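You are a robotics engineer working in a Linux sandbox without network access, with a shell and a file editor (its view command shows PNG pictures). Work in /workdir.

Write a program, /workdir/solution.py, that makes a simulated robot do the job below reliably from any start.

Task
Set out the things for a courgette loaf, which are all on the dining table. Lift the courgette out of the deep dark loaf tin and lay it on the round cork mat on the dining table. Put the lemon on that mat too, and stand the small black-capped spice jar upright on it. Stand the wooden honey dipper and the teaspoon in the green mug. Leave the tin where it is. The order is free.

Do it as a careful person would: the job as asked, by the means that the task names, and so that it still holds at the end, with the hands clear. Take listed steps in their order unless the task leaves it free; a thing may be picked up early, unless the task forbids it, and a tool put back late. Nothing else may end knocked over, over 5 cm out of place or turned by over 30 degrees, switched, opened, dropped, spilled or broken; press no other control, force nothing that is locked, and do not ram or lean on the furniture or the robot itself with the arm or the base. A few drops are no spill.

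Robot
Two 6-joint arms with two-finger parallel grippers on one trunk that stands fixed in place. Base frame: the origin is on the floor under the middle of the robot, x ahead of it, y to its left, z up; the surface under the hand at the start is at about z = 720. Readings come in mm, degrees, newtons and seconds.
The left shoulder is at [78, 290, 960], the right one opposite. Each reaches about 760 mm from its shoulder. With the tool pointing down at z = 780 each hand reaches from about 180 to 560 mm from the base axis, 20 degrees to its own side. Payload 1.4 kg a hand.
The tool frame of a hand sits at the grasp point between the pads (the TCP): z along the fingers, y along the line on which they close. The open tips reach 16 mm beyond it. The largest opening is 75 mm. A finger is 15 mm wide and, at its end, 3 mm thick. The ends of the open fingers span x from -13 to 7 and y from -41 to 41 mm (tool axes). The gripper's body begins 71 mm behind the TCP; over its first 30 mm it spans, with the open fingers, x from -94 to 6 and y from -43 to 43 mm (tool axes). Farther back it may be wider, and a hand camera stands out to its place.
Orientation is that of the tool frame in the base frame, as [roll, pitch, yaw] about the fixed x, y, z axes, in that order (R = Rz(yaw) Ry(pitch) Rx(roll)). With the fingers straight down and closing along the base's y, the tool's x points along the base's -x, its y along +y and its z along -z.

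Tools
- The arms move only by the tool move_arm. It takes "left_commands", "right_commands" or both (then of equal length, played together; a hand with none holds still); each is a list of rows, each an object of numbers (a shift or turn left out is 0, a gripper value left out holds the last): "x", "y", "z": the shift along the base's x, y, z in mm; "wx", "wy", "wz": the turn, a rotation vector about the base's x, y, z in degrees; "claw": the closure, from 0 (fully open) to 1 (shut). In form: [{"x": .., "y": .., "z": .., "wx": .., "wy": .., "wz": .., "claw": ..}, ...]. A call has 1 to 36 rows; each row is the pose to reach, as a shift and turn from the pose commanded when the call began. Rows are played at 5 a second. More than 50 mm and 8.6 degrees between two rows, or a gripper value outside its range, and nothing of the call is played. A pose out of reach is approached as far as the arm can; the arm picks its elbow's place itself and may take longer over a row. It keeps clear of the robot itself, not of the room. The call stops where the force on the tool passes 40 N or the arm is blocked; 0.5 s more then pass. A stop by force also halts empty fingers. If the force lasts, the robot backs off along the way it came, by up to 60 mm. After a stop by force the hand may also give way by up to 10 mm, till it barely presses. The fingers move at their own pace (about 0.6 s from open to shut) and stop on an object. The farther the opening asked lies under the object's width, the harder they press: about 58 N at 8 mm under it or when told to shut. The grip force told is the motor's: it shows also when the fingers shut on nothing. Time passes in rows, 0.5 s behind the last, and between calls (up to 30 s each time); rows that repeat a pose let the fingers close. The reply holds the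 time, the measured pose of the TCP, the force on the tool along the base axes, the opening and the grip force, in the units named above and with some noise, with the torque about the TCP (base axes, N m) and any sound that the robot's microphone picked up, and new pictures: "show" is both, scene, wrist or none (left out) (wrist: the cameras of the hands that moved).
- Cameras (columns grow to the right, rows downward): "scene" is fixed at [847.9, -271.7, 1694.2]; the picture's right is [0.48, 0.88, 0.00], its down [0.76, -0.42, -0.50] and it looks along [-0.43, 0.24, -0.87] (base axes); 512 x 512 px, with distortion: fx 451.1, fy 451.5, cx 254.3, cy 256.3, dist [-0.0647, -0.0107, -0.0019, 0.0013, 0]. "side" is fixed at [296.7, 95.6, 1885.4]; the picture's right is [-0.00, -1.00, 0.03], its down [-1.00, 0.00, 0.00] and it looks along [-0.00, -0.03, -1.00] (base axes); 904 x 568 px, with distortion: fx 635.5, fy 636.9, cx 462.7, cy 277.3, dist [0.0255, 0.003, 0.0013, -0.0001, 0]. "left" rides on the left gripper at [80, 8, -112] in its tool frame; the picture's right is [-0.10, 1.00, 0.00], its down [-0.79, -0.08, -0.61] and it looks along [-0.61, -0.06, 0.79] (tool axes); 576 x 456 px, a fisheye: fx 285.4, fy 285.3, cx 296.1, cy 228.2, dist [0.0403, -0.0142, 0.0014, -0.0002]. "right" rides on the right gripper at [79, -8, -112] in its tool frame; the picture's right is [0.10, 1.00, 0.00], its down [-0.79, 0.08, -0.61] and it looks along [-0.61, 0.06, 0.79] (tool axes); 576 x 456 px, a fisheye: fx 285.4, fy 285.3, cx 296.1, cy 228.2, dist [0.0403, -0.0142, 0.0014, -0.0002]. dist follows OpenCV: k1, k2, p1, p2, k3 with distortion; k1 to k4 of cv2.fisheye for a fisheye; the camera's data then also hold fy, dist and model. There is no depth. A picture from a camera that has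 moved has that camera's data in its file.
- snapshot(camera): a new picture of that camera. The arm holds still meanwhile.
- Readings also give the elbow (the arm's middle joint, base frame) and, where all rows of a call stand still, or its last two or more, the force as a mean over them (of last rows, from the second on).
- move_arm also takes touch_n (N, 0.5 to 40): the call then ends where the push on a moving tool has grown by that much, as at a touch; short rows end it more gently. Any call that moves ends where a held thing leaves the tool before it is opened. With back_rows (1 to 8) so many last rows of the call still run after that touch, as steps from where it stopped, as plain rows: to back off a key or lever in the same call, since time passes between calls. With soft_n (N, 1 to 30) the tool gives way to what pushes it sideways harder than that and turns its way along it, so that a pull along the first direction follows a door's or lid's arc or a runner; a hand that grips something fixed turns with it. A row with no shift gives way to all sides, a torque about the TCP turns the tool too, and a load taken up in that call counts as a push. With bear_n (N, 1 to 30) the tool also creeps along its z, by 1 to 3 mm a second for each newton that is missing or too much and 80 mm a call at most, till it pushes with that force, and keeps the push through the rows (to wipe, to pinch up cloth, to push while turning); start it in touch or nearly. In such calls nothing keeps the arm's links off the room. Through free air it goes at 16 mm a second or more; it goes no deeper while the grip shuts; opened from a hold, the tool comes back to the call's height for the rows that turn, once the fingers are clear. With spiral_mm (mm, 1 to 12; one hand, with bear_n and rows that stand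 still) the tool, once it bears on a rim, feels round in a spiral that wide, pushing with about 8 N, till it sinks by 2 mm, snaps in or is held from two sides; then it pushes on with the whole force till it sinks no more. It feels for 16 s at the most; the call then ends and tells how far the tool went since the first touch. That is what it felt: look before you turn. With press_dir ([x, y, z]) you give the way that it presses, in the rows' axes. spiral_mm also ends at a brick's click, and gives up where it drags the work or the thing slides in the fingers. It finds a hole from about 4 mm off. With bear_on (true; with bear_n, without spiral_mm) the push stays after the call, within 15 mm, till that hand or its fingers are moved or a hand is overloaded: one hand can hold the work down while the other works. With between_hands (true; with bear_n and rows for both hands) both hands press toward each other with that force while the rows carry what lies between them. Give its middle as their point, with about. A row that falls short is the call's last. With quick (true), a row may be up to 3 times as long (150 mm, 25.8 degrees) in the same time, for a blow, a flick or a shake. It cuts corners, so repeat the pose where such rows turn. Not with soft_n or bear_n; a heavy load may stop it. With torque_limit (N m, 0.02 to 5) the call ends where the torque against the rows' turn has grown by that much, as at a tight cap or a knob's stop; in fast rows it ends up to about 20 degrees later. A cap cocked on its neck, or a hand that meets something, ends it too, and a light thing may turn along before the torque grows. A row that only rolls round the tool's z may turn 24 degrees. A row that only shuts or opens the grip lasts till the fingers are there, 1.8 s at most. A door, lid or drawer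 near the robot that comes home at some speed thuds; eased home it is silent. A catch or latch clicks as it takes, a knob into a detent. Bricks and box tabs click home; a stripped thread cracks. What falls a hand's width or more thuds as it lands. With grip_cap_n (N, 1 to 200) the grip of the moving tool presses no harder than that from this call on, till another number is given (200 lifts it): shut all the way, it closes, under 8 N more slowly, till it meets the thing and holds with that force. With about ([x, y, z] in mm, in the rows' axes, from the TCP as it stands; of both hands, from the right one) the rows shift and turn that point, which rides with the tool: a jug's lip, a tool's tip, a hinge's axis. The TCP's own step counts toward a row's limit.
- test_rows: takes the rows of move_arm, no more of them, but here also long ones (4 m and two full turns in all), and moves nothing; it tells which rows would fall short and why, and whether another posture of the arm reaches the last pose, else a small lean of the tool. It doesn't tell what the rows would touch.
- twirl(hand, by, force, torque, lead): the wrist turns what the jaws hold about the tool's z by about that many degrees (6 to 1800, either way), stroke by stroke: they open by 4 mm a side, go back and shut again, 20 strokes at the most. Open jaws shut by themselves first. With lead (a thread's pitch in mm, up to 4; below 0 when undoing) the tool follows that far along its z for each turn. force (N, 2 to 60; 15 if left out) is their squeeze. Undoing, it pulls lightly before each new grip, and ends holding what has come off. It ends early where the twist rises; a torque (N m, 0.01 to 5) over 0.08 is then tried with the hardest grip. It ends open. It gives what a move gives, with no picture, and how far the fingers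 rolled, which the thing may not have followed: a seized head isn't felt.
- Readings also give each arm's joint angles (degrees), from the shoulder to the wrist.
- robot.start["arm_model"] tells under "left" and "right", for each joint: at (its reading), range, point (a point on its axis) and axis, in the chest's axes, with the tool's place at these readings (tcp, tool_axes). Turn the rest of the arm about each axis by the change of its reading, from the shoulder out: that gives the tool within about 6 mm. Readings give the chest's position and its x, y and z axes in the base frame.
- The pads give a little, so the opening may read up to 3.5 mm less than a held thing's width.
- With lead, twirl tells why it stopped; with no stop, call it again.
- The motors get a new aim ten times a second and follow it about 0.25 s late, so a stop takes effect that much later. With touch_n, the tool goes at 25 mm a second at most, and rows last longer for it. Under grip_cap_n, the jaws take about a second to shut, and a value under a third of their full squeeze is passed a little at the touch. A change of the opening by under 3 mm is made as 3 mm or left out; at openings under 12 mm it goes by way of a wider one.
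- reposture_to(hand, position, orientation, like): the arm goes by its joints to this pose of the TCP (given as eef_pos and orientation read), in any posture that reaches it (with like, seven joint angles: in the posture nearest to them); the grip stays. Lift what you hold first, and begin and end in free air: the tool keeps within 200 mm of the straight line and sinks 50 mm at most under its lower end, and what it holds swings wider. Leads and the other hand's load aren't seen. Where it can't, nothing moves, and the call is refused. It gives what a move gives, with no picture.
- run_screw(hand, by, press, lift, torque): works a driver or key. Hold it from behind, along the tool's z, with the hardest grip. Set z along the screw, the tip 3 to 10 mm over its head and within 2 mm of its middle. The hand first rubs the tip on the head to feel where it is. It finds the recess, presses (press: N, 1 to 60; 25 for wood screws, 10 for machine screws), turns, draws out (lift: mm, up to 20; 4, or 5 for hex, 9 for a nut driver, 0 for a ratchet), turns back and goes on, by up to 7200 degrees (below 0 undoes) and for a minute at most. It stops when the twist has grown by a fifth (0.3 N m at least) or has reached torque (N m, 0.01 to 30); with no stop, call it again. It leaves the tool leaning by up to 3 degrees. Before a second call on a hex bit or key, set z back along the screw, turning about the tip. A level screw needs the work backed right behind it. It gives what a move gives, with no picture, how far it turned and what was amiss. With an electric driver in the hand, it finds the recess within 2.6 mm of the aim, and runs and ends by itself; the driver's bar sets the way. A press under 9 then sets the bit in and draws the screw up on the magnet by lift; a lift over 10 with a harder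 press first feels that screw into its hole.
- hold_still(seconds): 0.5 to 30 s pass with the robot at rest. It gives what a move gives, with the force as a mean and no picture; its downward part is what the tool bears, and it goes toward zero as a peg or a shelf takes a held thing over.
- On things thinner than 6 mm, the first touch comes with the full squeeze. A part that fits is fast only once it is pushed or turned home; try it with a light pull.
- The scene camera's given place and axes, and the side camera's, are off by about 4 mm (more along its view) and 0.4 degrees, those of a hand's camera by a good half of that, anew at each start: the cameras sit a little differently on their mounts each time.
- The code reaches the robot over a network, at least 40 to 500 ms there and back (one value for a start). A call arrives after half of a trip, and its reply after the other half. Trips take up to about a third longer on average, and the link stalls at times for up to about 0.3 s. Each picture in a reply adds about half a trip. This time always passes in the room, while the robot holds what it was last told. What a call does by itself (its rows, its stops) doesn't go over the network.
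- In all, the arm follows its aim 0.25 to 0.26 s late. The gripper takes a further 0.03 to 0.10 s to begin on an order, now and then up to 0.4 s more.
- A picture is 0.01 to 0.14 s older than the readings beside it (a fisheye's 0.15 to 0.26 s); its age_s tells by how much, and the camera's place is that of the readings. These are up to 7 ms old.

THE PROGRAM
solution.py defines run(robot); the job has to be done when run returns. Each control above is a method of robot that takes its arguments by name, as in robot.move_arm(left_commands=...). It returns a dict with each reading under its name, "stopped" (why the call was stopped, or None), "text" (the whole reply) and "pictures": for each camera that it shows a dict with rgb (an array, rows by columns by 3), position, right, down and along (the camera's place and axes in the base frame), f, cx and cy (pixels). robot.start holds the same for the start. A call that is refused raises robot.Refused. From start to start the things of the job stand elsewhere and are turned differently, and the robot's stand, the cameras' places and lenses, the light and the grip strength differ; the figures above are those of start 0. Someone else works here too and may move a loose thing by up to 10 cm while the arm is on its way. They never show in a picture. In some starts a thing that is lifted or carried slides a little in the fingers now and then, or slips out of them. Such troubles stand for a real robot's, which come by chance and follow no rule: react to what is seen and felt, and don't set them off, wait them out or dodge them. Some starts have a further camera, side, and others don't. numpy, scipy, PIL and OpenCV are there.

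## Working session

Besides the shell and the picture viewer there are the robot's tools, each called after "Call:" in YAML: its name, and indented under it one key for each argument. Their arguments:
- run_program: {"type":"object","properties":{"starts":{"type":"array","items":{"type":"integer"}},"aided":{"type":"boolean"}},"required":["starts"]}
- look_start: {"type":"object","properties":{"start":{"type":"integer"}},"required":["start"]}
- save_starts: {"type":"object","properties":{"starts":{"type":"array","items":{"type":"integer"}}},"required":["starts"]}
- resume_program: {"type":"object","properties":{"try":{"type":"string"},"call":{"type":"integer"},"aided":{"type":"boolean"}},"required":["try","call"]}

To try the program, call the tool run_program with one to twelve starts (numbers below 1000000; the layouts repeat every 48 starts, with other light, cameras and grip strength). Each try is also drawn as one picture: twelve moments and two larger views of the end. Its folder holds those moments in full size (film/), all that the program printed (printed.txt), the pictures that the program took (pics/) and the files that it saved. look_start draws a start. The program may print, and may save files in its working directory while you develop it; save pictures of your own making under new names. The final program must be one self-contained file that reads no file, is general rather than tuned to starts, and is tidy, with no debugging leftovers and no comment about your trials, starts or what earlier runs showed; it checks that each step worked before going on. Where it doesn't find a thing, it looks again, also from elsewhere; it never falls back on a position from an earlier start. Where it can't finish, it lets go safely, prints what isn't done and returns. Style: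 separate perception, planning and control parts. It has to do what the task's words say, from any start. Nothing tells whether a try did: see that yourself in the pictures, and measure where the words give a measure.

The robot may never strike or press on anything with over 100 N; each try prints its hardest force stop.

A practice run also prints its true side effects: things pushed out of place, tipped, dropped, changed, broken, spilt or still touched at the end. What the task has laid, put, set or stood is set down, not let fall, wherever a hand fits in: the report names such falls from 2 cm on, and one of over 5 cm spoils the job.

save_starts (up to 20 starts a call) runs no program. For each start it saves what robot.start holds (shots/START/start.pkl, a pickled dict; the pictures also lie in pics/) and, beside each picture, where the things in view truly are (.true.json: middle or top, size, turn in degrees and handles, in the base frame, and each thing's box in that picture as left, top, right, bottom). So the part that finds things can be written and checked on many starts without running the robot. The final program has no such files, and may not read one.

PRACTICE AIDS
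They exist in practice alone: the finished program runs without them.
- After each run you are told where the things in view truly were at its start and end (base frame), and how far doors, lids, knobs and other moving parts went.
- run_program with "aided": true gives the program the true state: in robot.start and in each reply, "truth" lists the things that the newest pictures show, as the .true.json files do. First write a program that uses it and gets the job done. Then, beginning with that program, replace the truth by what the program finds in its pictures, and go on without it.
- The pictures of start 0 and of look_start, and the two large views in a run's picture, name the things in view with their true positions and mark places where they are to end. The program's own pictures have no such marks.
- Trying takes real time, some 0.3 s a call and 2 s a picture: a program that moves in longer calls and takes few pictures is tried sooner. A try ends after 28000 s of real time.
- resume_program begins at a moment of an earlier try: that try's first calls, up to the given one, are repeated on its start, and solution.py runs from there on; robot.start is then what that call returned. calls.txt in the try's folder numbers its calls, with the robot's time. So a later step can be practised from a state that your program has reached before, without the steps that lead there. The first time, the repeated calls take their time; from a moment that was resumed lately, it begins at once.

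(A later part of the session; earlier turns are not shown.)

```bash
cd /workdir/dev/parts; cat p4_job.py; cat z_log.py
```

```text
# ----------------------------------------------------------------------------
# The job
# ----------------------------------------------------------------------------

# The things in the order of work, each with the arm that is tried first.
USUAL_SIDE = {"courgette": "right", "lemon": "right", "jar": "right", "spoon": "left", "dipper": "left"}
OTHER_SIDE = {"left": "right", "right": "left"}
GRIP_FORCE = {"courgette": 16, "lemon": 10, "jar": 20, "dipper": 15, "spoon": 7}
HELD_WIDTH = {"courgette": (28, 54), "lemon": (42, 72), "jar": (30, 52), "dipper": (3, 16), "spoon": (0.4, 16)}
# A spoon that has rolled between the fingers is held by its faces, and then firmly.
FLAT_WIDTH, FLAT_FORCE = 4.0, 35
MASS = {"courgette": 0.25, "lemon": 0.11, "jar": 0.1, "dipper": 0.02, "spoon": 0.02}
SURVEY = {"left": [(540, 260), (400, 60), (270, 200)], "right": [(500, -160), (470, 60), (270, -20)]}
OUTSKIRTS = [(380, 330), (650, 120), (350, -260), (650, -200), (560, -420), (230, 100)]
PARKED = np.array([60.0, -5, 95, 80, 0, 0])
ROUNDS, ATTEMPTS = 3, 5
LEEWAY = 4.0


class Job:
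    def __init__(self, robot):
        self.robot = robot
        self.calibration = Calibration()
        self.arms = {side: Arm(robot, side, self.calibration) for side in SIDE}
        self.scene = Scene(self.calibration)
        self.missing = set()
        self.leeway = 0.0

    # Looking

    def view(self, name):
        """A new view of a camera, and whether the camera's place could be checked in it."""
        camera = Camera(self.robot.snapshot(camera=name)["pictures"][name])
        others = [(arm.linkage, arm.joints, arm.opening) for arm in self.arms.values() if arm.side != name]
        if name == "scene":
            hidden = arms_mask(self.calibration.scene_camera(camera), others)
            if self.calibration.map is None:
                self.calibration.take_map(camera, hidden)
            return View(name, self.calibration.scene_camera(camera), hidden, self.calibration), True
        arm = self.arms[name]
        hidden = (hand_mask(self.calibration.mounted(name, camera, arm.motors), arm.opening)
                  | arms_mask(self.calibration.hand_camera(name, camera, arm.motors), others))
        checked = self.calibration.register(name, camera, arm.motors, hidden)
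        return View(name, self.calibration.hand_camera(name, camera, arm.motors), hidden, self.calibration), checked

    def look(self, *names):
        views = [self.view(name)[0] for name in names]
        loads = [arm.load.moved(arm.tool) for arm in self.arms.values() if arm.load]
        self.scene.update(views, *loads)
        return views

    def survey(self):
        """Looks over the table with every camera, which also shows where the hands truly are."""
        self.park_both()
        views = [self.view("scene")]
        for arm in self.arms.values():
            for xy in SURVEY[arm.side]:
                with suppress(Setback):
                    self.visit(arm, np.array([*xy, TABLE_Z]), 340)
                    views.append(self.view(arm.side))
        self.scene.update([view for view, checked in views if checked])

    def find(self, name):
        """Looks for a thing from ever other places, till it is seen. Tells whether it was."""
        thing, lines = self.scene.things.get(name), []
        targets = [thing.centre] * 3 if thing else []
        targets += [np.array([*xy, TABLE_Z]) for xy in SURVEY["left"] + SURVEY["right"] + OUTSKIRTS]
        for count, target in enumerate(targets):
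            if self.scene.is_sure(name) or name in self.missing:
                break
            with suppress(Setback):
                if count == 2:
                    self.park_both()
                    self.look("scene")
                if not self.scene.is_sure(name):
                    arm = self.arms["left" if target[1] > 30 else "right"]
                    self.visit(arm, target, 400 if name == "tin" else 270, avoid=lines[-2:])
                    lines.append(target - self.look(arm.side, "scene")[0].camera.pose.p)
        if not self.scene.is_sure(name):
            self.missing.add(name)
        return self.scene.is_sure(name)

    # Moving

    def planner(self, arm):
        other = self.arms[OTHER_SIDE[arm.side]]
        elbow, wrist, tool = other.linkage.frames(other.joints)
        parts = [Capsule(other.linkage.base.p, elbow, 60), Capsule(elbow, wrist.p, 60),
                 Capsule(wrist.p, tool.p, 60), Capsule(*tool.place(np.array([[-75.0, 0, -90], [80, 0, -120]])), 45)]
        return Planner(arm.linkage, arm.joint_error, self.scene, parts, self.leeway)

    def travel(self, arm, goal, opening=FULL_OPENING):
        opening = arm.opening if arm.load else opening
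        path = self.planner(arm).path(arm.joints, goal, max(arm.opening, opening), arm.load)
        if path is None:
            raise Setback("there is no free way")
        arm.follow(path, opening=None if arm.load else opening)

    def draw_back(self, arm, name=None):
        arm.straight(self.planner(arm).way_out(arm.joints, arm.opening, name))

    def park(self, arm):
        goal = PARKED * [SIDE[arm.side], 1, 1, 1, 1, 1]
        for _ in range(3):
            if length(goal - arm.motors) < 6:
                return
            try:
                self.travel(arm, goal + arm.joint_error)
            except Setback:
                with suppress(Setback):
                    self.draw_back(arm)

    def park_both(self):
        for arm in self.arms.values():
            self.park(arm)

    def visit(self, arm, target, distance, **wishes):
        self.park(self.arms[OTHER_SIDE[arm.side]])
        q = self.planner(arm).viewpoint(arm.joints, target, distance, **wishes)
        if q is None:
            raise Setback("there is no viewpoint")
        self.travel(arm, q)

    # Taking

    def choose(self, name):
        """An arm and a grasp that get the thing to its goal, else such as get it to a better place."""
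        thing = self.scene.things[name]
        plans = [Planner.to_goal, Planner.to_better_place] + [Planner.drag] * (name in UTENSILS)
        sides = USUAL_SIDE[name], OTHER_SIDE[USUAL_SIDE[name]]
        for leeway, plan, side in product((0.0, LEEWAY), plans, sides):
            self.leeway = leeway
            self.park(self.arms[OTHER_SIDE[side]])
            grasp = plan(self.planner(self.arms[side]), thing)
            if grasp is not None:
                self.leeway += LEEWAY / 2
                return self.arms[side], grasp
        return None, None

    def aim_anew(self, arm, name, grasp):
        """Looks at the thing from where the hand is and adapts the grasp to what is seen."""
        before = self.scene.things[name]
        self.look(arm.side)
        seen = self.scene.things[name]
        if not self.scene.is_sure(name) or length(seen.ends() - before.ends()).max() > 18:
            raise Setback("it isn't where it was")
        grasp = self.planner(arm).regrasp(grasp, before, seen)
        if grasp is None:
            raise Setback("there is no room for the hand")
        return grasp

    def reach(self, arm, name, grasp, height):
        """Brings the hand to a height above a grasp, looking on the way. Returns the grasp as adapted."""
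        self.travel(arm, arm.linkage.joints(grasp.hover(self.scene.things[name])), grasp.opening)
        above = height * Z
        for back in (30, 0):
            grasp = self.aim_anew(arm, name, grasp)
            arm.settle(grasp.backed(back).shifted(above), 2.5)
        grasp = self.aim_anew(arm, name, grasp)
        if length(grasp.tool.p + above - arm.tool.p) > 4:
            arm.settle(grasp.tool.shifted(above), 2.5)
        return grasp

    def drag(self, arm, name, grasp):
        """Draws a utensil over the table under the shut fingertips."""
        thing = self.scene.things[name]
        self.reach(arm, name, grasp, 18)
        arm.bear_down()
        self.scene.take(name)
        self.scene.release(Thing.at(name, trailed(thing, grasp.hold.p[0], grasp.lift)))
        arm.straight(arm.tool.shifted(grasp.lift), **ON_THE_TABLE)

    def take(self, arm, name, grasp):
        """Picks a thing up. Returns the spot from which it came."""
        grasp = self.reach(arm, name, grasp, 5 * (name in UTENSILS))
        if name in UTENSILS:
            arm.bear_down()
        if arm.tool.p[2] > grasp.tool.p[2] + 8:
            raise Setback("the fingers don't get down to it")
        arm.grip(GRIP_FORCE[name], on_the_table=name in UTENSILS)
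        if name == "spoon" and arm.opening < FLAT_WIDTH:
            arm.grip(FLAT_FORCE)
        if not HELD_WIDTH[name][0] < arm.opening < HELD_WIDTH[name][1]:
            raise Setback("the fingers didn't get it")
        drift = (grasp.tool.p - arm.tool.p) @ arm.tool.R * [1, 0, 1]
        arm.load = Thing.at(name, grasp.hold.inverse().shifted(drift))
        self.calibration.load[arm.side] = MASS[name]
        self.scene.take(name)
        origin = Spot(arm.tool * arm.load.frame(), grasp.lift, 0.0)
        with suppress(Setback):
            arm.settle(arm.tool.shifted(grasp.lift), 6)
        return origin

    # Putting

    @staticmethod
    def holds(arm):
        return not arm.slipped and arm.opening > HELD_WIDTH["spoon"][0]

    def check_load(self, arm):
        """Makes sure that the thing is still in the hand, and looks round."""
        if not self.holds(arm):
            raise Setback("it slipped from the fingers")
        self.look(arm.side, "scene")

    def go_above(self, arm, spot):
        self.travel(arm, arm.linkage.joints((spot.frame * arm.load.frame().inverse()).shifted(spot.entry)))

    def lay_down(self, arm, spot):
        self.go_above(arm, spot)
        before = dict(self.scene.things)
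        self.check_load(arm)
        if any(length(thing.centre - before.get(name, thing).centre) > 20 for name, thing in self.scene.things.items()):
            raise Setback("something has been moved")
        arm.land(spot.frame * arm.load.frame().inverse())

    def check_mug(self, arm, expected):
        """Makes sure that the mug is near a place, and tells how far it is off."""
        self.check_load(arm)
        shift = self.scene.things["mug"].centre - expected
        if not self.scene.is_sure("mug") or length(shift) > 12:
            raise Setback("the mug isn't where it was")
        return shift

    def stand_in_mug(self, arm, spot):
        planned = self.scene.things["mug"].centre
        self.go_above(arm, spot)
        shift = self.check_mug(arm, planned)
        before, arm.load = arm.load, self.scene.backdrop.in_hand(arm.load, arm.tool)
        tool = spot.frame.shifted(shift) * before.frame().inverse()
        tool = tool.shifted(tool.R @ (before.head - arm.load.head))
        if angle_between(before.axis, arm.load.axis) > 15 or np.isinf(
                self.planner(arm).place_cost(before.name, tool, spot.entry)):
            raise Setback("it has moved too far in the fingers")
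        arm.settle(tool.shifted(spot.entry), 2.5)
        arm.straight(tool.shifted(0.55 * spot.entry))
        self.check_mug(arm, planned + shift)
        arm.straight(tool, pressing=True)
        if arm.load.moved(arm.tool).lowest() > MUG_FLOOR + 38:
            raise Setback("something is in its way in the mug")
        arm.relax()

    def deliver(self, arm, origin):
        """Sets the load down at its goal; failing that on the table, or where it came from."""
        for spots in [Planner.goal_spots] * 3 + [Planner.spots_on_table] * 2 + [None] * 2:
            into_mug = spots is Planner.goal_spots and arm.load.name in UTENSILS
            try:
                self.check_load(arm)
                if into_mug and not self.scene.is_sure("mug"):
                    raise Setback("the mug isn't in sight")
                planner = self.planner(arm)
                spot = planner.place(arm.load, arm.joints, spots(planner, arm.load)) if spots else origin
                if spot is not None:
                    return (self.stand_in_mug if into_mug else self.lay_down)(arm, spot)
            except Setback:
                if not self.holds(arm):
                    raise
                with suppress(Setback):
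                    rise = (MUG_RIM + 12 + SLIDE if into_mug else MAT_Z + LIFT) - arm.load.moved(arm.tool).lowest()
                    arm.straight(arm.tool.shifted(max(rise, 0) * Z))
                if into_mug:
                    self.park(arm)
        load = arm.load.moved(arm.tool)
        arm.land(arm.tool.shifted((self.scene.support(load) - load.lowest()) * Z))

    def let_go(self, arm, name):
        if arm.load:
            self.scene.release(arm.load.moved(arm.tool))
            arm.load, self.calibration.load[arm.side] = None, 0.0
        with suppress(Setback):
            if arm.gripping:
                arm.open(max(release_opening(name), arm.opening + 6))
            self.draw_back(arm, name)

    # The whole

    def set_out(self, name):
        """Brings one thing to its goal, and looks whether it is there."""
        for _ in range(ATTEMPTS):
            for other in WEIGHTS:
                self.find(other)
            needed = [name, "mug"] if name in UTENSILS else [name]
            if self.scene.is_done(name) or not all(map(self.scene.is_sure, needed)):
                return
            arm, grasp = self.choose(name)
            if arm is None:
                return
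            try:
                if grasp.opening:
                    self.deliver(arm, self.take(arm, name, grasp))
                else:
                    self.drag(arm, name, grasp)
                self.let_go(arm, name)
                if name not in UTENSILS:
                    self.look(arm.side, "scene")
            except Setback:
                self.let_go(arm, name)
                self.scene.doubted.add(name)
        self.find(name)

    def run(self):
        self.survey()
        for _ in range(ROUNDS):
            self.missing.clear()
            for name in USUAL_SIDE:
                self.set_out(name)
            self.park_both()
            self.look("scene")
            undone = [name for name in USUAL_SIDE if not self.scene.is_done(name)]
            if not undone:
                return
        print("Not done:", ", ".join(undone))


def run(robot):
    Job(robot).run()


import pickle, time, functools, traceback
np.set_printoptions(precision=1, suppress=True, linewidth=200)
_plain_run, _plain_view, _LOG = run, Job.view, []
_TRUTH, _CALLS, _START, _LINES, _JOB, _NEW = [None, 0], [], [None], [], [None], {}
_NAMES = {'courgette': 'courgette', 'round place mat': 'mat', 'lemon': 'lemon', 'jar of cinnamon': 'jar', 'honey dipper': 'dipper',
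          'stoneware mug': 'mug', 'teaspoon': 'spoon', 'loaf tin': 'tin', 'orange': 'orange'}


def _log(*words, loud=False):
    line = f'c{_TRUTH[1]} v{len(_LOG) - 1} ' + ' '.join(str(round(w, 1) if isinstance(w, float) else w) for w in words)
    _LINES.append(line)
    if loud:
        print(line[:160])


def _logged_view(self, name):
    _JOB[0] = self
    view, checked = _plain_view(self, name)
    camera = view.camera
    _LOG.append(dict(name=name, rgb=camera.rgb, p=camera.pose.p, R=camera.pose.R, focal=camera.focal, middle=camera.middle, dist=camera.dist,
                     fisheye=camera.fisheye, hidden=np.packbits(view.hidden), truth=_TRUTH[0], look=self.scene.looks, call=_TRUTH[1],
                     mat=self.calibration.part('mat').copy(), table=self.calibration.part('table').copy(), registered=_NEW.pop('registered', None),
                     things={n: dict(vars(t)) for n, t in self.scene.things.items()}, doubted=set(self.scene.doubted), unseen=set(self.scene.unseen),
                     arms={s: dict(q=a.joints, base=self.calibration.part((s, 'base')).copy(), opening=a.opening,
                                   load=a.load and dict(vars(a.load))) for s, a in self.arms.items()}))
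    _NEW.update({_NAMES[t['name']]: (len(_LOG), t) for t in _TRUTH[0] or []})
    return view, checked


Job.view = _logged_view


def _after(cls, name, report):
    plain = getattr(cls, name)

    @functools.wraps(plain)
    def hooked(self, *a, **k):
        result = plain(self, *a, **k)
        report(self, result, *a, **k)
        return result
    setattr(cls, name, hooked)


def _true(name):
    """The newest truth in the calibration's frame."""
    if name in _NEW and _NEW[name][0] >= len(_LOG) - 1:
        t = _NEW[name][1]
        mat = [t for t in _START[0]['truth'] if 'mat' in t['name']][0]['centre'][:2]
        return t, np.array(t['centre']) + np.append(_JOB[0].calibration.part('mat') - mat, 0)
    return None, None


def _load_report(job, _, arm):
    t, centre = _true(arm.load.name)
    th = arm.load.moved(arm.tool)
    _log('  load', arm.load.name, arm.load.centre, arm.load.axis * 100, 'width', arm.opening, 'z', th.lowest(), th.highest(),
         *(('| off', (centre - th.centre) @ arm.tool.R, 'yaw', t['yaw'], float(azimuth(th.axis)), 'tilt', t['tilt'],
            float(np.degrees(np.arcsin(th.axis[2]))), t['foot_top_z']) if t else ()))


def _things_report(job, _, *names):
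    words = []
    for name, th in job.scene.things.items():
        t, centre = _true(name)
        if t and name != 'mat':
            off = centre - th.centre - (19.5 * heading(t['yaw']) if name == 'mug' else 0)
            yaw = 0 if name in ('jar', 'orange') else float(t['yaw'] - azimuth(th.across if name == 'mug' else th.axis) + 180) % 360 - 180
            if name in ('tin', 'lemon'):
                yaw = (yaw + 90) % 180 - 90
            if name in ('lemon',):
                off = off + 3.5 * heading(t['yaw'])
            if job.scene.in_mug(th):
                words += [name + '(mug)', off, round(yaw)] if length(off) > 10 else []
            elif length(off) > 4 or abs(yaw) > 5:
                words += [name, off, round(yaw)]
    _log('  look', *names, *(('doubted', sorted(job.scene.doubted)) if job.scene.doubted else ()), *(('unseen', sorted(job.scene.unseen)) if job.scene.unseen else ()), *words)


_after(Calibration, 'register', lambda c, ok, *a: _NEW.update(registered=ok) or ok or _log('  no registration'))
_after(Arm, 'settle', lambda arm, _, goal, *a: _log('  miss', goal.p - arm.tool.p))
_after(Arm, 'land', lambda arm, ok, goal: _log('  landed', ok, arm.tool.p - goal.p, arm.reply[arm.side + '_contact_force']))
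_after(Arm, 'grip', lambda arm, *a, **k: _log('  gripped', arm.opening, arm.reply[arm.side + '_finger_force']))
_after(Job, 'visit', lambda job, _, arm, target, *a, **k: _log('  visit', arm.side, target))
_after(Job, 'survey', _things_report)
_after(Job, 'stand_in_mug', lambda job, _, arm, spot: _log('  stood', arm.load.moved(arm.tool).centre - spot.frame.p, arm.reply[arm.side + '_contact_force']))
_after(Planner, 'pick_and_place', lambda p, r, thing, g, s: _log(thing.name, p.linkage.side, 'grasps', len(g), 'spots', len(s), 'cost', float(r[2]),
       *(() if r[0] is None else ('hold', r[0].hold.p, 'axis', r[0].hold.R[0] * 100, 'open', float(r[0].opening)))))
_after(Planner, 'drag', lambda p, d, thing: _log(thing.name, p.linkage.side, 'drag', *(('none',) if d is None else (float(d.cost), d.hold.p, d.hold.R[0] * 100, d.lift))))
_after(Planner, 'place', lambda p, r, load, q, s: _log('  place', len(s), *(('none',) if r is None else (r.frame.p, r.frame.R[:, 0] * 100))))
_after(Job, 'check_load', _load_report)
def _seat_report(b, new, load, tool):
    t, centre = _true(load.name)
    _log('  in hand', 'unchanged' if new is load else '', 'head moved', new.ends()[1] - load.ends()[1], *(('err', (centre - load.moved(tool).centre) @ tool.R, '->', (centre - new.moved(tool).centre) @ tool.R) if t else ()))
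_after(Backdrop, 'in_hand', _seat_report)
_after(Backdrop, 'in_mug', lambda b, th, name, mug: _log('  in mug', name, th and th.axis * 100, *((_true(name)[1] - th.centre,) if th and _true(name)[0] else ())))
_after(Job, 'look', _things_report)
Setback.__init__ = lambda self, why: (Exception.__init__(self, why), _log('SETBACK', why, loud=True))[0]


class _Spy:
    def __init__(self, robot):
        self._robot = robot

    def __getattr__(self, key):
        value = getattr(self._robot, key)
        if key not in ('snapshot', 'move_arm', 'hold_still'):
            return value

        def call(**arguments):
            reply = value(**arguments)
            _TRUTH[1] += 1
            _CALLS.append((key, arguments, {k: ({c: {a: b for a, b in p.items() if a != 'rgb'} for c, p in v.items()} if k == 'pictures' and v else v) for k, v in reply.items()}))
            if key == 'snapshot':
                _TRUTH[0] = reply.get('truth')
            for line in reply.get('text', '').splitlines():
                if key != 'snapshot' and not line.startswith(('left', 'right', 'time_s', 'chest', 'truth')):
                    _log('  says', line[:300])
            return reply
        return call


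def run(robot):
    began = time.process_time()
    _START[0] = robot.start
    try:
        _plain_run(_Spy(robot))
    except Exception:
        _log(traceback.format_exc())
        print(traceback.format_exc()[-400:])
    finally:
        print('calls', _TRUTH[1], 'views', len(_LOG), 'cpu', round(time.process_time() - began))
        open('log.txt', 'w').write('\n'.join(_LINES) + '\n')
        pickle.dump((robot.start, _CALLS), open('calls.pkl', 'wb'))
        pickle.dump(_LOG, open('views.pkl', 'wb'))
```

```bash
cd /workdir; cat dev/t56.py dev/vw.py dev/t36.py; cat dev/ed.py; cat dev/build.sh
```

```text
# in-mug quality with and without the utensil
from data import *
exec(parts('p0','p1a','p1b','p1c_th'))
cv2.setNumThreads(1)
class Cal:
    v=None
    def part(s,k): return s.v[k]
    def edge_room(s,xy): return s.v['table'][2]-length(xy-s.v['table'][:2])
out=[]
for d in sorted(glob.glob('/workdir/runs/01[134]_*')):
    run=os.path.basename(d)
    if not os.path.exists(d+'/views.pkl'): continue
    V=labelled(run,globals()); n=0
    for i,v in enumerate(V):
        if v['name']=='scene' or 'mug' not in v['things'] or v['held']: continue
        mug=Thing(**v['things']['mug']); ray=mug.centre+44*Z-v['p']
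        if length(ray)>420: continue
        cal=Cal(); cal.v=v; sc=Scene(cal); view=View(v['name'],v['cam'],v['hid'],cal); view.white=bare_marble(v['rgb'],view.marble)[1]
        sc.things={k:Thing(**t) for k,t in v['things'].items()}; sc.doubted=set()
        inside=[k for k in UTENSILS if k in v['other'] and v['other'][k][1]['foot_top_z'][1]>800]
        if not inside or n>8: continue
        words=[]
        for name in ('dipper','spoon'):
            m=sc._match(leaning(name,mug,np.zeros(2),0.),[view],None)
            if m is None or m.shares.max()<.4: continue
            if name in inside: sc.things[name]=m.thing
            words+=[name,'IN ' if name in inside else 'out','q %.2f sh %.2f'%(m.quality,m.shares.max())]
            if name in inside: words+=['err %.0f'%length(m.thing.centre-v['other'][name][0])]
        if words: n+=1; print(run,i,'d %.0f slope %.0f'%(length(ray),angle_between(ray,-Z)),*words,flush=True)
import pickle,numpy as np,cv2,sys,time
from mont import mont
np.set_printoptions(precision=1,suppress=True,linewidth=200)
def parts(*names): return ''.join(open('/workdir/dev/parts/'+[f for f in __import__('os').listdir('/workdir/dev/parts') if f.startswith(n)][0]).read() for n in names)
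def views(run): return pickle.load(open(f'/workdir/runs/{run}/views.pkl','rb'))
def calls(run): return pickle.load(open(f'/workdir/runs/{run}/calls.pkl','rb'))
def rd(r,h):
    from scipy.spatial.transform import Rotation
    return np.array(r[h+'_eef_pos']),Rotation.from_euler('xyz',r[h+'_orientation'],degrees=True).as_matrix()
def camera_of(v,G):
    c=G['Camera'].__new__(G['Camera']); c.rgb=v['rgb']; c.pose=G['Pose'](v['p'],v['R']); c.focal,c.middle,c.dist,c.fisheye=v['focal'],v['middle'],v['dist'],v['fisheye']; return c
def hidden_of(v): return np.unpackbits(v['hidden'])[:v['rgb'][...,0].size].reshape(v['rgb'].shape[:2])>0
def crop(v,px,r,size):
    im=np.pad(v['rgb'][:,:,::-1],((r,r),(r,r),(0,0))); x,y=np.clip(np.rint(px).astype(int),0,np.array(v['rgb'].shape[1::-1])-1)
    return cv2.resize(im[y:y+2*r,x:x+2*r],(size,size),interpolation=cv2.INTER_CUBIC)
from data import *
run=sys.argv[1]; V=views(run); idx=eval(sys.argv[2])
ims=[]
for i in idx:
    im=V[i]['rgb'][:,:,::-1].copy(); cv2.putText(im,f"{i} {V[i]['name']}",(3,18),0,.6,(0,255,255),2); ims.append(im)
mont(ims,'a.png',int(sys.argv[3]) if len(sys.argv)>3 else 4,int(sys.argv[4]) if len(sys.argv)>4 else 500)
def edit(path, pairs):
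    path='/workdir/dev/parts/'+[f for f in __import__('os').listdir('/workdir/dev/parts') if f.startswith(path)][0]
    s=open(path).read()
    for a,b in pairs:
        assert s.count(a)==1,(path,a,s.count(a))
        s=s.replace(a,b)
    open(path,'w').write(s)
#!/bin/bash
# usage: build.sh stub|dev|final
cd /workdir/dev/parts
case $1 in
 stub) cat p0_geometry.py p1a_calibration.py p1b_masks.py p1c_stub.py p2_planning.py p3_control.py p4_job.py z_log.py;;
 dev) cat p0_geometry.py p1a_calibration.py p1b_masks.py p1c_things.py p2_planning.py p3_control.py p4_job.py z_log.py;;
 final) cat p0_geometry.py p1a_calibration.py p1b_masks.py p1c_things.py p2_planning.py p3_control.py p4_job.py;;
esac > /workdir/solution.py
python3 -m py_compile /workdir/solution.py && wc /workdir/solution.py
```

```bash
cd /workdir; cut -c1-220 runs/016_start0/log.txt | grep -v '  miss' | head -330
```

```text
c4 v0   visit left [540. 260. 720.]
c6 v1   visit left [400.  60. 720.]
c8 v2   visit left [270. 200. 720.]
c11 v3   visit right [ 500. -160.  720.]
c13 v4   visit right [470.  60. 720.]
c15 v5   visit right [270. -20. 720.]
c16 v6   look doubted ['spoon']
c18 v6   visit left [540. 260. 720.]
c20 v8   look left scene doubted ['spoon']
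c22 v8   visit left [400.  60. 720.]
c24 v10   look left scene doubted ['spoon']
c26 v11   look scene doubted ['spoon']
c28 v11   visit left [270. 200. 720.]
c30 v13   look left scene doubted ['spoon']
c33 v13   visit right [ 500. -160.  720.]
c35 v15   look right scene doubted ['spoon']
c37 v15   visit left [470.  60. 720.]
c39 v17   look left scene doubted ['spoon'] courgette [-2.8  7.3 -0.5] -1
c41 v17   visit right [270. -20. 720.]
c43 v19   look right scene doubted ['spoon'] courgette [-3.4  5.2 -0.5] 0
c45 v19   visit left [380. 330. 720.]
c47 v21   look left scene doubted ['spoon'] courgette [-3.2  3.7 -0.5] 0
c48 v21   visit left [650. 120. 720.]
c50 v23   look left scene doubted ['spoon'] courgette [-2.7  3.  -0.5] -1
c52 v23   visit right [ 350. -260.  720.]
c54 v25   look right scene doubted ['spoon']
c55 v25   visit right [ 650. -200.  720.]
c57 v27   look right scene doubted ['spoon']
c58 v27   visit right [ 560. -420.  720.]
c60 v29   look right scene doubted ['spoon']
c62 v29   visit left [230. 100. 720.]
c64 v31   look left scene doubted ['spoon']
c65 v31 courgette right grasps 490 spots 760 cost 3.4 hold [-8.9 -0.2  3.3] axis [ 98.5  -0.  -17. ] open 62.0
c67 v32   look right doubted ['spoon']
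c69 v32   no registration
c69 v33   look right doubted ['spoon']
c72 v33   no registration
c72 v34   look right doubted ['spoon']
c73 v34   gripped 41.8 13.7
c77 v36   look right scene doubted ['spoon'] lemon [-1.7 -0.2 -0.8] -5
c77 v36   load courgette [11.4 -0.   2.8] [ 98.5  -0.  -17. ] width 41.8 z 820.9 867.9 | off [-1.8  1.5 -0.4] yaw -90.0 -90.2 tilt 1 -0.1 [821.0, 869.0]
c77 v36   place 760 [ 460.6 -300.5  749.5] [-100.    0.    0.]
c80 v38   look right scene doubted ['spoon']
c80 v38   load courgette [11.4 -0.   2.8] [ 98.5  -0.  -17. ] width 41.8 z 773.2 820.2 | off [-0.2  0.9 -1.5] yaw -180.0 -179.9 tilt 1 -0.1 [774.0, 822.0]
c87 v38   landed None [ 1.3  0.1 -0.9] [6.4, -0.6, -2.8]
c91 v40   look right scene doubted ['spoon']
c91 v40 lemon right grasps 0 spots 1048 cost inf
c92 v40 lemon left grasps 0 spots 1048 cost inf
c92 v40 lemon right grasps 0 spots 600 cost inf
c92 v40 lemon left grasps 0 spots 2128 cost inf
c92 v40 lemon right grasps 87 spots 1048 cost 12.9 hold [8.2 1.8 5.1] axis [94.  -0.  34.1] open 75.0
c94 v41   look right doubted ['spoon']
c97 v41   no registration
c97 v42   look right doubted ['spoon']
c104 v42   no registration
c104 v43   look right doubted ['spoon'] tin [5.5 5.2 0. ] -1 lemon [ 1.6 13.3 -0.8] 6
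c111 v43   gripped 58.8 7.2
c115 v45   look right scene doubted ['spoon'] tin [3.5 3.5 0. ] -1
c115 v45   load lemon [-9.1 -0.   3.4] [94.  -0.  34.1] width 58.8 z 767.6 825.2 | off [-2.6 -0.7  7.2] yaw 141.0 164.8 tilt 27 -1.1 [743.0, 836.0]
c115 v45   place 1052 [ 412.8 -156.5  754.8] [-25.9  96.6   0. ]
c118 v47   look right scene doubted ['spoon'] tin [3.7 2.5 0. ] -1
c118 v47   load lemon [-9.1 -0.   3.4] [94.  -0.  34.1] width 58.8 z 768.3 825.9 | off [-4.4 -1.9  6.8] yaw 82.0 105.1 tilt 29 0.5 [742.0, 837.0]
c124 v47   landed None [2.9 4.4 7.5] [2.2, -0.1, -2.4]
c128 v49   look right scene doubted ['spoon'] tin [4.  2.2 0. ] 0 lemon [-0.   0.7 -0.8] 7
c128 v49 jar right grasps 500 spots 840 cost 0.3 hold [-0.3 -0.   8.9] axis [ 39.6   0.  -91.8] open 75.0
c130 v50   look right doubted ['jar', 'spoon'] tin [4.  2.2 0. ] 0 jar [ 97.7  -0.1 -20.5] 0 lemon [-0.1  0.8 -0.8] 7
c130 v50 SETBACK it isn't where it was
c132 v50   visit right [485.   -4.6 762.5]
c134 v52   look right scene doubted ['spoon'] lemon [-0.7  1.4 -0.8] 9
c134 v52 jar right grasps 282 spots 840 cost inf
c135 v52 jar left grasps 500 spots 840 cost inf
c135 v52 jar right grasps 282 spots 2439 cost 18.1 hold [-16.2  -0.   -0.5] axis [-85.3  -0.   52.2] open 74.6
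c137 v53   look right doubted ['spoon'] lemon [-0.7  1.4 -0.8] 9
c137 v53 SETBACK it isn't where it was
c139 v53   visit right [584.   -5.6 742. ]
c141 v55   look right scene doubted ['spoon'] tin [3.9 1.9 0. ] 0 lemon [-0.7  0.1 -0.8] 11
c141 v55 jar right grasps 270 spots 840 cost inf
c142 v55 jar left grasps 500 spots 840 cost inf
c142 v55 jar right grasps 271 spots 2442 cost 17.9 hold [-18.   -0.   -1.3] axis [-88.   -0.   47.4] open 71.8
c144 v56   look right doubted ['jar', 'spoon'] tin [3.9 2.  0. ] 0 lemon [-0.7  0.2 -0.8] 11
c144 v56 SETBACK it isn't where it was
c146 v56   visit right [583.6  -6.7 742. ]
c148 v58   look right scene doubted ['spoon'] tin [4.2 1.7 0. ] 0 lemon [-1.4  0.1 -0.8] 6
c148 v58 jar right grasps 266 spots 840 cost inf
c149 v58 jar left grasps 500 spots 840 cost inf
c149 v58 jar right grasps 266 spots 2464 cost 17.8 hold [-20.4  -0.   -0.8] axis [-90.2  -0.   43.3] open 71.6
c151 v59   look right doubted ['jar', 'spoon'] tin [4.2 1.7 0. ] 0 lemon [-1.4  0.1 -0.8] 6
c151 v59 SETBACK it isn't where it was
c153 v59   visit right [583.3  -6.7 742. ]
c155 v61   look right scene doubted ['spoon'] tin [4.3 1.2 0. ] 0
c155 v61 jar right grasps 245 spots 840 cost inf
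c156 v61 jar left grasps 500 spots 840 cost inf
c156 v61 jar right grasps 247 spots 2466 cost 17.8 hold [-18.7   0.1   0.9] axis [-88.8  -0.   46. ] open 69.2
c158 v62   look right doubted ['jar', 'spoon'] tin [4.3 1.2 0. ] 0
c158 v62 SETBACK it isn't where it was
c160 v62   visit right [583.4  -7.1 742. ]
c162 v64   look right scene doubted ['spoon'] tin [4.4 1.2 0. ] 0
c163 v64 dipper left grasps 500 spots 6912 cost 0.6 hold [-35.3   0.1  10.7] axis [97.5 -0.  22. ] open 41.1
c165 v65   look left doubted ['spoon'] tin [4.4 1.3 0. ] 0 mug [-1.1  1.1  0. ] 8
c168 v66   look left doubted ['spoon'] tin [4.4 1.3 0. ] 0 mug [-1.4  0.9  0. ] 7
c170 v67   look left doubted ['spoon'] tin [4.4 1.3 0. ] 0 mug [-1.4  0.8  0. ] 7
c172 v67   gripped 7.5 34.2
c176 v69   look left scene doubted ['spoon'] tin [4.5 1.3 0. ] 0
c176 v69   load dipper [30.7 -0.  17.4] [97.5 -0.  22. ] width 7.5 z 765.1 790.1 | off [ 1.4 -1.5 -1.4] yaw -170.0 -168.6 tilt 18 4.4 [761.0, 791.0]
c176 v69   place 6912 [484.7 193.3 793.9] [  0.   29.2 -95.6]
c179 v71   look left scene doubted ['spoon']
c179 v71   load dipper [30.7 -0.  17.4] [97.5 -0.  22. ] width 7.5 z 837.2 971.8 | off [-1.4 -1.  -2.5] yaw 83.0 88.5 tilt 78 -72.3 [835.0, 979.0]
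c179 v71   in hand  head moved [-0.9  0.   3.6] err [-1.4 -1.  -2.5] -> [-1.1 -1.  -3.7]
c183 v73   look left scene doubted ['spoon'] lemon [-1.9  0.8 -0.8] 6
c183 v73   load dipper [30.4 -0.  18.6] [96.7 -0.  25.4] width 7.5 z 785.8 922.0 | off [-2.3 -1.7 -2.3] yaw 84.0 90.1 tilt 79 -74.9 [786.0, 929.0]
c185 v73   stood [-3.3  0.8  0.3] [-1.3, -0.8, -0.3]
c188 v73   visit left [485.4 184.4 784.8]
c190 v75   in mug dipper [  3.4  54.5 -83.7] [-10.8   0.2   3.4]
c190 v75   look left scene doubted ['spoon'] lemon [-2.3  1.1 -0.8] 7 dipper(mug) [-10.8   0.2   3.4] 12
c193 v76   look scene doubted ['spoon'] lemon [-2.6  1.2 -0.8] 7 dipper(mug) [-10.9   0.2   3.4] 12
c194 v76   visit left [540. 260. 720.]
c196 v78   look left scene doubted ['spoon'] lemon [-2.8  1.5 -0.8] 7 dipper(mug) [-10.6   0.2   3.4] 12
c197 v78   visit left [400.  60. 720.]
c199 v80   look left scene doubted ['spoon'] lemon [-1.7  1.2 -0.8] 7 dipper(mug) [-10.8   0.1   3.4] 12
c201 v81   look scene doubted ['spoon'] lemon [-2.1  1.3 -0.8] 7 dipper(mug) [-10.8   0.1   3.4] 12
c203 v81   visit left [270. 200. 720.]
c205 v83   look left scene doubted ['spoon'] lemon [-2.3  0.4 -0.8] 6 dipper(mug) [-10.9   0.    3.4] 12
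c208 v83   visit right [ 500. -160.  720.]
c210 v85   look right scene doubted ['spoon'] lemon [-1.5  1.3 -0.8] 7 dipper(mug) [-10.9  -0.    3.4] 12
c212 v85   visit left [470.  60. 720.]
c214 v87   look left scene doubted ['spoon'] lemon [-1.9  1.3 -0.8] 7 dipper(mug) [-11.1   0.    3.4] 12
c217 v87   visit right [270. -20. 720.]
c219 v89   look right scene doubted ['spoon'] lemon [-2.3  1.3 -0.8] 7 dipper(mug) [-11.1   0.    3.4] 12
c222 v89   visit left [380. 330. 720.]
c224 v91   look left scene doubted ['spoon'] lemon [-2.5  1.5 -0.8] 8 dipper(mug) [-11.    0.    3.4] 12
c225 v91   visit left [650. 120. 720.]
c227 v93   look left scene doubted ['spoon'] lemon [-2.9  1.5 -0.8] 7 dipper(mug) [-11.    0.    3.4] 12
c229 v93   visit right [ 350. -260.  720.]
c231 v95   look right scene doubted ['spoon'] lemon [-0.9  0.4 -0.8] 9 dipper(mug) [-11.1   0.    3.4] 12
c232 v95   visit right [ 650. -200.  720.]
c234 v97   look right scene doubted ['spoon'] lemon [-1.8  1.9 -0.8] 9 dipper(mug) [-11.2   0.1   3.4] 12
c235 v97   visit right [ 560. -420.  720.]
c237 v99   look right scene doubted ['spoon'] lemon [-2.2  1.8 -0.8] 8 dipper(mug) [-11.3   0.    3.4] 12
c239 v99   visit left [230. 100. 720.]
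c241 v101   look left scene lemon [-2.6  1.8 -0.8] 8 dipper(mug) [-11.4   0.    3.4] 12
c242 v101 jar right grasps 249 spots 840 cost inf
c242 v101 jar left grasps 500 spots 840 cost inf
c242 v101 jar right grasps 249 spots 2303 cost 18.1 hold [-17.4  -0.   -0.7] axis [-82.8  -0.   56.1] open 73.2
c244 v102   look right lemon [-2.6  1.8 -0.8] 8 dipper(mug) [-10.9  -0.2   3.4] 12
c244 v102 SETBACK it isn't where it was
c246 v102   visit right [584.   -6.2 742. ]
c248 v104   look right scene lemon [-1.8  0.4 -0.8] 9 dipper(mug) [-10.9  -0.2   3.4] 12
c248 v104 jar right grasps 274 spots 840 cost inf
c249 v104 jar left grasps 500 spots 840 cost inf
c249 v104 jar right grasps 274 spots 2455 cost 18.6 hold [-18.4  -0.   -0.5] axis [-73.7  -0.   67.6] open 73.5
c251 v105   look right lemon [-1.8  0.4 -0.8] 9 dipper(mug) [-10.7  -0.3   3.4] 12
c255 v106   look right lemon [-1.8  0.4 -0.8] 9 dipper(mug) [-10.6  -0.3   3.4] 12
c257 v107   look right lemon [-1.8  0.4 -0.8] 9 dipper(mug) [-10.6  -0.3   3.4] 12
c258 v107   gripped 43.2 18.1
c262 v109   look right scene lemon [-2.2  0.8 -0.8] 9 dipper(mug) [-10.7  -0.3   3.4] 12
c262 v109   load jar [-10.4   0.   10.2] [-73.7  -0.   67.6] width 43.2 z 766.2 810.2 | off [0.6 1.4 0.9] yaw -73.0 17.3 tilt 90 0.0 [761.0, 814.0]
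c262 v109   place 840 none
c264 v111   look right scene lemon [-2.5  1.2 -0.8] 9 dipper(mug) [-10.8  -0.3   3.4] 12
c264 v111   load jar [-10.4   0.   10.2] [-73.7  -0.   67.6] width 43.2 z 766.1 810.1 | off [0.6 1.4 0.8] yaw -73.0 17.3 tilt 90 -0.0 [761.0, 814.0]
c264 v111   place 840 none
c266 v113   look right scene lemon [-2.9  1.2 -0.8] 8 dipper(mug) [-10.9  -0.3   3.4] 12
c266 v113   load jar [-10.4   0.   10.2] [-73.7  -0.   67.6] width 43.2 z 766.1 810.1 | off [0.6 1.3 0.8] yaw -73.0 17.3 tilt 90 0.0 [761.0, 814.0]
c266 v113   place 840 none
c268 v115   look right scene lemon [-3.2  1.4 -0.8] 7 dipper(mug) [-10.9  -0.3   3.4] 12
c268 v115   load jar [-10.4   0.   10.2] [-73.7  -0.   67.6] width 43.2 z 766.1 810.1 | off [-0.   1.4 -0. ] yaw -73.0 17.3 tilt 90 -0.0 [761.0, 814.0]
c268 v115   place 2471 [480.  30. 742.] [-50.   86.6   0. ]
c271 v117   look right scene lemon [-3.3  1.2 -0.8] 7 dipper(mug) [-11.3  -0.4   3.4] 12
c271 v117   load jar [-10.4   0.   10.2] [-73.7  -0.   67.6] width 43.2 z 761.6 805.6 | off [-1.8  1.2  2.3] yaw 30.0 119.5 tilt 90 0.6 [757.0, 809.0]
c278 v117   landed None [ 0.1 -0.2  1. ] [9.2, 2.5, -0.4]
c282 v119   look right scene doubted ['jar'] unseen ['jar'] lemon [-3.4  1.9 -0.8] 9 dipper(mug) [-11.3  -0.3   3.4] 12 jar [4.4 3.7 0. ] 0
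c283 v119   visit right [480.2  29.8 742. ]
c285 v121   look right scene lemon [-2.   0.1 -0.8] 8 dipper(mug) [-11.5  -0.4   3.4] 12
c285 v121 jar right grasps 500 spots 840 cost inf
c287 v121 jar left grasps 332 spots 840 cost 8.4 hold [ 4.   0.  -2.8] axis [ 76.8   0.  -64.1] open 67.8
c289 v122   look left lemon [-1.2  0.1 -0.8] 9 dipper(mug) [-11.5  -0.4   3.4] 12
c291 v122   no registration
c291 v123   look left lemon [-1.   0.1 -0.8] 9 dipper(mug) [-11.5  -0.4   3.4] 12
c293 v123   no registration
c293 v124   look left lemon [-1.   0.1 -0.8] 9 dipper(mug) [-11.5  -0.4   3.4] 12
c294 v124   gripped 43.2 17.4
c297 v124   no registration
c298 v126   look left scene lemon [-1.1  0.7 -0.8] 14 dipper(mug) [-11.6  -0.4   3.4] 12
c298 v126   load jar [-1.6  0.  -0.7] [ 76.8   0.  -64.1] width 43.2 z 764.3 808.3 | off [ 1.  -0.6  0.9] yaw 30.0 119.7 tilt 90 -0.1 [760.0, 811.0]
c298 v126   place 840 [ 484.6 -108.5  768.5] [  0.   0. 100.]
c301 v128   look left scene lemon [-0.8  0.5 -0.8] 7 dipper(mug) [-11.6  -0.3   3.4] 12
c301 v128   load jar [-1.6  0.  -0.7] [ 76.8   0.  -64.1] width 43.2 z 764.1 850.3 | off [-1.1 -0.4  0.5] yaw 175.0 -67.7 tilt 2 88.1 [763.0, 850.0]
c308 v128   landed None [ 3.1 -2.4  1.3] [-9.5, 4.5, 1.5]
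c312 v130   look left scene dipper(mug) [-11.6  -0.4   3.4] 12
c312 v130 spoon left grasps 0 spots 6912 cost inf
c313 v130 spoon right grasps 0 spots 6912 cost inf
c313 v130 spoon left grasps 0 spots 2509 cost inf
c313 v130 spoon right grasps 0 spots 681 cost inf
c313 v130 spoon left drag 2.6 [16.9  0.3  9.1] [-98.6  -0.   16.4] [  -0. -250.    0.]
c315 v130   no registration
c315 v131   look left dipper(mug) [-11.6  -0.4   3.4] 12
c317 v131   no registration
c317 v132   look left dipper(mug) [-11.6  -0.4   3.4] 12
c319 v132   no registration
c319 v133   look left dipper(mug) [-11.6  -0.4   3.4] 12
c325 v133   visit right [ 211.3 -134.4  726.7]
c327 v135   look right scene dipper(mug) [-11.3  -0.4   3.4] 12
c328 v135 spoon left grasps 500 spots 6912 cost inf
c328 v135 spoon right grasps 500 spots 6912 cost inf
c328 v135 spoon left grasps 500 spots 2502 cost 6.8 hold [13.   1.7 13.4] axis [-89.   -0.  -45.6] open 49.9
c330 v136   look left dipper(mug) [-11.3  -0.4   3.4] 12
c332 v137   look left dipper(mug) [-11.4  -0.4   3.4] 12
c336 v138   look left dipper(mug) [-11.4  -0.4   3.4] 12
c339 v138   gripped 12.2 9.8
c341 v138   says stopped in row 1 (left hand): the held thing left the tool; the commanded pose is now the measured one
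c341 v138 SETBACK a move was stopped: stopped in row 1 (left hand): the held thing left the tool; the commanded pose is now the measured one
c341 v138 SETBACK it slipped from the fingers
c345 v138   visit right [ 204.9 -146.9  726.7]
c347 v140   look right scene dipper(mug) [-11.3  -0.4   3.4] 12
c348 v140 spoon left grasps 500 spots 6912 cost inf
c348 v140 spoon right grasps 500 spots 6912 cost inf
c348 v140 spoon left grasps 500 spots 2499 cost 6.0 hold [ 1.6  1.6 12.8] axis [-85.2  -0.  -52.3] open 45.4
c350 v141   look left dipper(mug) [-11.3  -0.4   3.4] 12
c354 v142   look left dipper(mug) [-11.4  -0.4   3.4] 12
c356 v143   look left dipper(mug) [-11.3  -0.4   3.4] 12 spoon [15.8  0.1  0.3] -3
c359 v143   gripped 6.6 5.9
c363 v145   look left scene lemon [-2.3  0.9 -0.8] 5 dipper(mug) [-11.3  -0.3   3.4] 12
c363 v145   load spoon [-6.   0.   9.9] [-85.2  -0.  -52.3] width 6.6 z 765.0 786.5 | off [-12.6  -0.7  -4.2] yaw 9.0 9.3 tilt 8 -0.3 [755.0, 783.0]
c363 v145   place 6912 none
c365 v147   look left scene lemon [-2.6  1.3 -0.8] 6 dipper(mug) [-11.3  -0.3   3.4] 12
c365 v147   load spoon [-6.   0.   9.9] [-85.2  -0.  -52.3] width 6.6 z 764.9 786.3 | off [-12.6  -0.8  -4.3] yaw 9.0 9.3 tilt 8 -0.4 [755.0, 783.0]
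c365 v147   place 6912 none
c367 v149   look left scene lemon [-2.9  1.6 -0.8] 6 dipper(mug) [-11.4  -0.2   3.4] 12
c367 v149   load spoon [-6.   0.   9.9] [-85.2  -0.  -52.3] width 6.6 z 764.7 786.2 | off [-12.6  -0.9  -4.4] yaw 9.0 9.3 tilt 8 -0.4 [756.0, 783.0]
c367 v149   place 6912 none
c369 v151   look left scene tin [4.1 0.6 0. ] 1 lemon [-3.1  1.8 -0.8] 6 dipper(mug) [-11.4  -0.1   3.4] 12
c369 v151   load spoon [-6.   0.   9.9] [-85.2  -0.  -52.3] width 6.6 z 764.7 786.2 | off [-12.2  -1.2  -5.2] yaw 9.0 9.3 tilt 8 -0.5 [756.0, 783.0]
c369 v151   place 2537 [450.  330.  726.7] [50.  86.6  0. ]
c372 v153   look left scene tin [4.2 0.6 0. ] 1 lemon [-3.2  1.8 -0.8] 6 dipper(mug) [-10.9  -0.1   3.4] 12
c372 v153   load spoon [-6.   0.   9.9] [-85.2  -0.  -52.3] width 6.6 z 761.0 782.4 | off [-15.1   0.1  -3.1] yaw 59.0 60.0 tilt 12 0.6 [740.0, 783.0]
c378 v153   landed None [-0.1 -1.1  5. ] [-1.5, -0.5, 0.1]
c381 v153   visit left [449.8 328.8 726.7]
c383 v155   look left scene tin [4.4 0.6 0. ] 1 lemon [-3.3  1.9 -0.8] 6 dipper(mug) [-10.9  -0.1   3.4] 12
c383 v155 spoon left grasps 500 spots 6912 cost 4.3 hold [-33.9   0.4   9.9] axis [-94.6  -0.   32.3] open 37.2
c385 v156   look left tin [4.4 0.6 0. ] 1 mug [-1.3  1.7  0. ] -34 lemon [-3.3  1.9 -0.8] 6 dipper(mug) [-10.7   0.1   3.4] 12
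c387 v157   look left tin [4.4 0.6 0. ] 1 mug [-1.3  1.   0. ] -33 lemon [-3.3  1.9 -0.8] 6 dipper(mug) [-10.6  -0.5   3.4] 12
c391 v158   look left tin [4.4 0.6 0. ] 1 mug [-1.2  1.2  0. ] -34 lemon [-3.3  1.9 -0.8] 6 dipper(mug) [-10.6  -0.4   3.4] 12
c393 v158   gripped 7.1 9.3
c397 v160   look left scene tin [4.6 0.7 0. ] 1 lemon [-3.4  1.9 -0.8] 6 dipper(mug) [-10.8  -0.3   3.4] 12
c397 v160   load spoon [-24.9  -0.   18.1] [-94.6  -0.   32.3] width 7.1 z 767.2 788.7 | off [-2.3 -0.   2.1] yaw 55.0 54.4 tilt 1 0.8 [765.0, 780.0]
c397 v160   place 6912 [473.9 187.1 801.9] [  0.   37.5 -92.7]
c400 v162   look left scene tin [5.5 0.7 0. ] 0 dipper(mug) [-10.8  -0.4   3.4] 12
c400 v162   load spoon [-24.9  -0.   18.1] [-94.6  -0.   32.3] width 7.1 z 832.9 964.7 | off [ 0.  -0.5  4. ] yaw 93.0 91.3 tilt 72 -68.2 [827.0, 965.0]
c400 v162   in hand unchanged head moved [0. 0. 0.] err [ 0.  -0.5  4. ] -> [ 0.  -0.5  4. ]
c405 v164   look left scene tin [ 5.8 -0.   0. ] 0 dipper(mug) [-11.   -0.3   3.4] 12
c405 v164   load spoon [-24.9  -0.   18.1] [-94.6  -0.   32.3] width 7.1 z 791.1 922.9 | off [ 0.4 -0.8  4.7] yaw 91.0 89.7 tilt 72 -68.1 [786.0, 923.0]
c407 v164   stood [-3.1 -3.7 -1. ] [1.7, 1.2, -0.3]
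c410 v164   visit left [485.5 183.7 784.8]
c412 v166   in mug spoon [ 20.   50.8 -83.7] [-18.1  -1.9   3.4]
c412 v166   look left scene tin [ 6. -0.  0.] 0 spoon(mug) [-18.1  -1.9   3.4] 23
c414 v167   look scene tin [6.1 0.1 0. ] 0 lemon [-2.6  1.2 -0.8] 5 dipper(mug) [-9.   3.6 -2.6] -16 spoon(mug) [-18.2  -1.9   3.4] 23
```

```bash
cd /workdir/dev; python3 t36.py 016_start0 "[50,52,53,56,59,62,102,105]" 4 500; cat data.py; ls ../runs/016_start0 ../runs/016_start0/film
```

```text
"""Labelled views for perception work."""
from vw import *
import glob,os
NAMES={'courgette':'courgette','round place mat':'mat','lemon':'lemon','jar of cinnamon':'jar','honey dipper':'dipper','stoneware mug':'mug','teaspoon':'spoon','loaf tin':'tin','orange':'orange'}
RUNS=sorted([os.path.basename(d) for d in glob.glob('/workdir/runs/01[01]_*')],key=lambda d:int(d.split('start')[1]))
def labelled(run,G):
    """views with v['true'] = {name: Thing} for things at rest on a level surface, v['other'] = names held or in mug"""
    V=views(run); st,C=calls(run); known={NAMES[t['name']]:t for t in st['truth']}; mat0=np.array(known['mat']['centre'][:2])
    heading,standing,lying=G['heading'],G['standing'],G['lying']
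    for v in V:
        known.update({NAMES[t['name']]:t for t in v['truth']}); shift=np.append(v['mat']-mat0,0)
        held=[a['load']['name'] for a in v['arms'].values() if a['load']]; v['true']={}; v['other']={}; v['listed']=[NAMES[t['name']] for t in v['truth']]; v['held']=held
        for n,t in known.items():
            c=np.array(t['centre'])+shift; z=720 if t['foot_top_z'][0]<722 else 724 if n=='courgette' and c[1]>-60 else 726
            if n in held or n in('spoon','dipper') and t['foot_top_z'][1]>770 or c[2]<700: v['other'][n]=(c,t)
            elif n=='mug': v['true'][n]=standing(n,c-19.5*heading(t['yaw']),t['yaw'])
            elif n in('mat','orange') or n=='jar' and t['tilt']<20: v['true'][n]=standing(n,c,0.0,z)
            else: v['true'][n]=lying(n,c,t['yaw'],z)
        v['true'].setdefault('tin',lying('tin',v['true']['mat'].centre[:2]+[-140,340],-90.))
        v['true'].setdefault('orange',standing('orange',v['true']['tin'].centre[:2]+[330,-60]))
        v['cam']=camera_of(v,G); v['hid']=hidden_of(v)
    return V
../runs/016_start0:
calls.pkl
calls.txt
film
film.png
log.txt
pics
printed.txt
solution.py
views.pkl

../runs/016_start0/film:
00_0s.png
01_97s.png
02_264s.png
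03_390s.png
04_471s.png
05_595s.png
06_629s.png
07_712s.png
08_816s.png
09_858s.png
10_932s.png
11_936s.png
```

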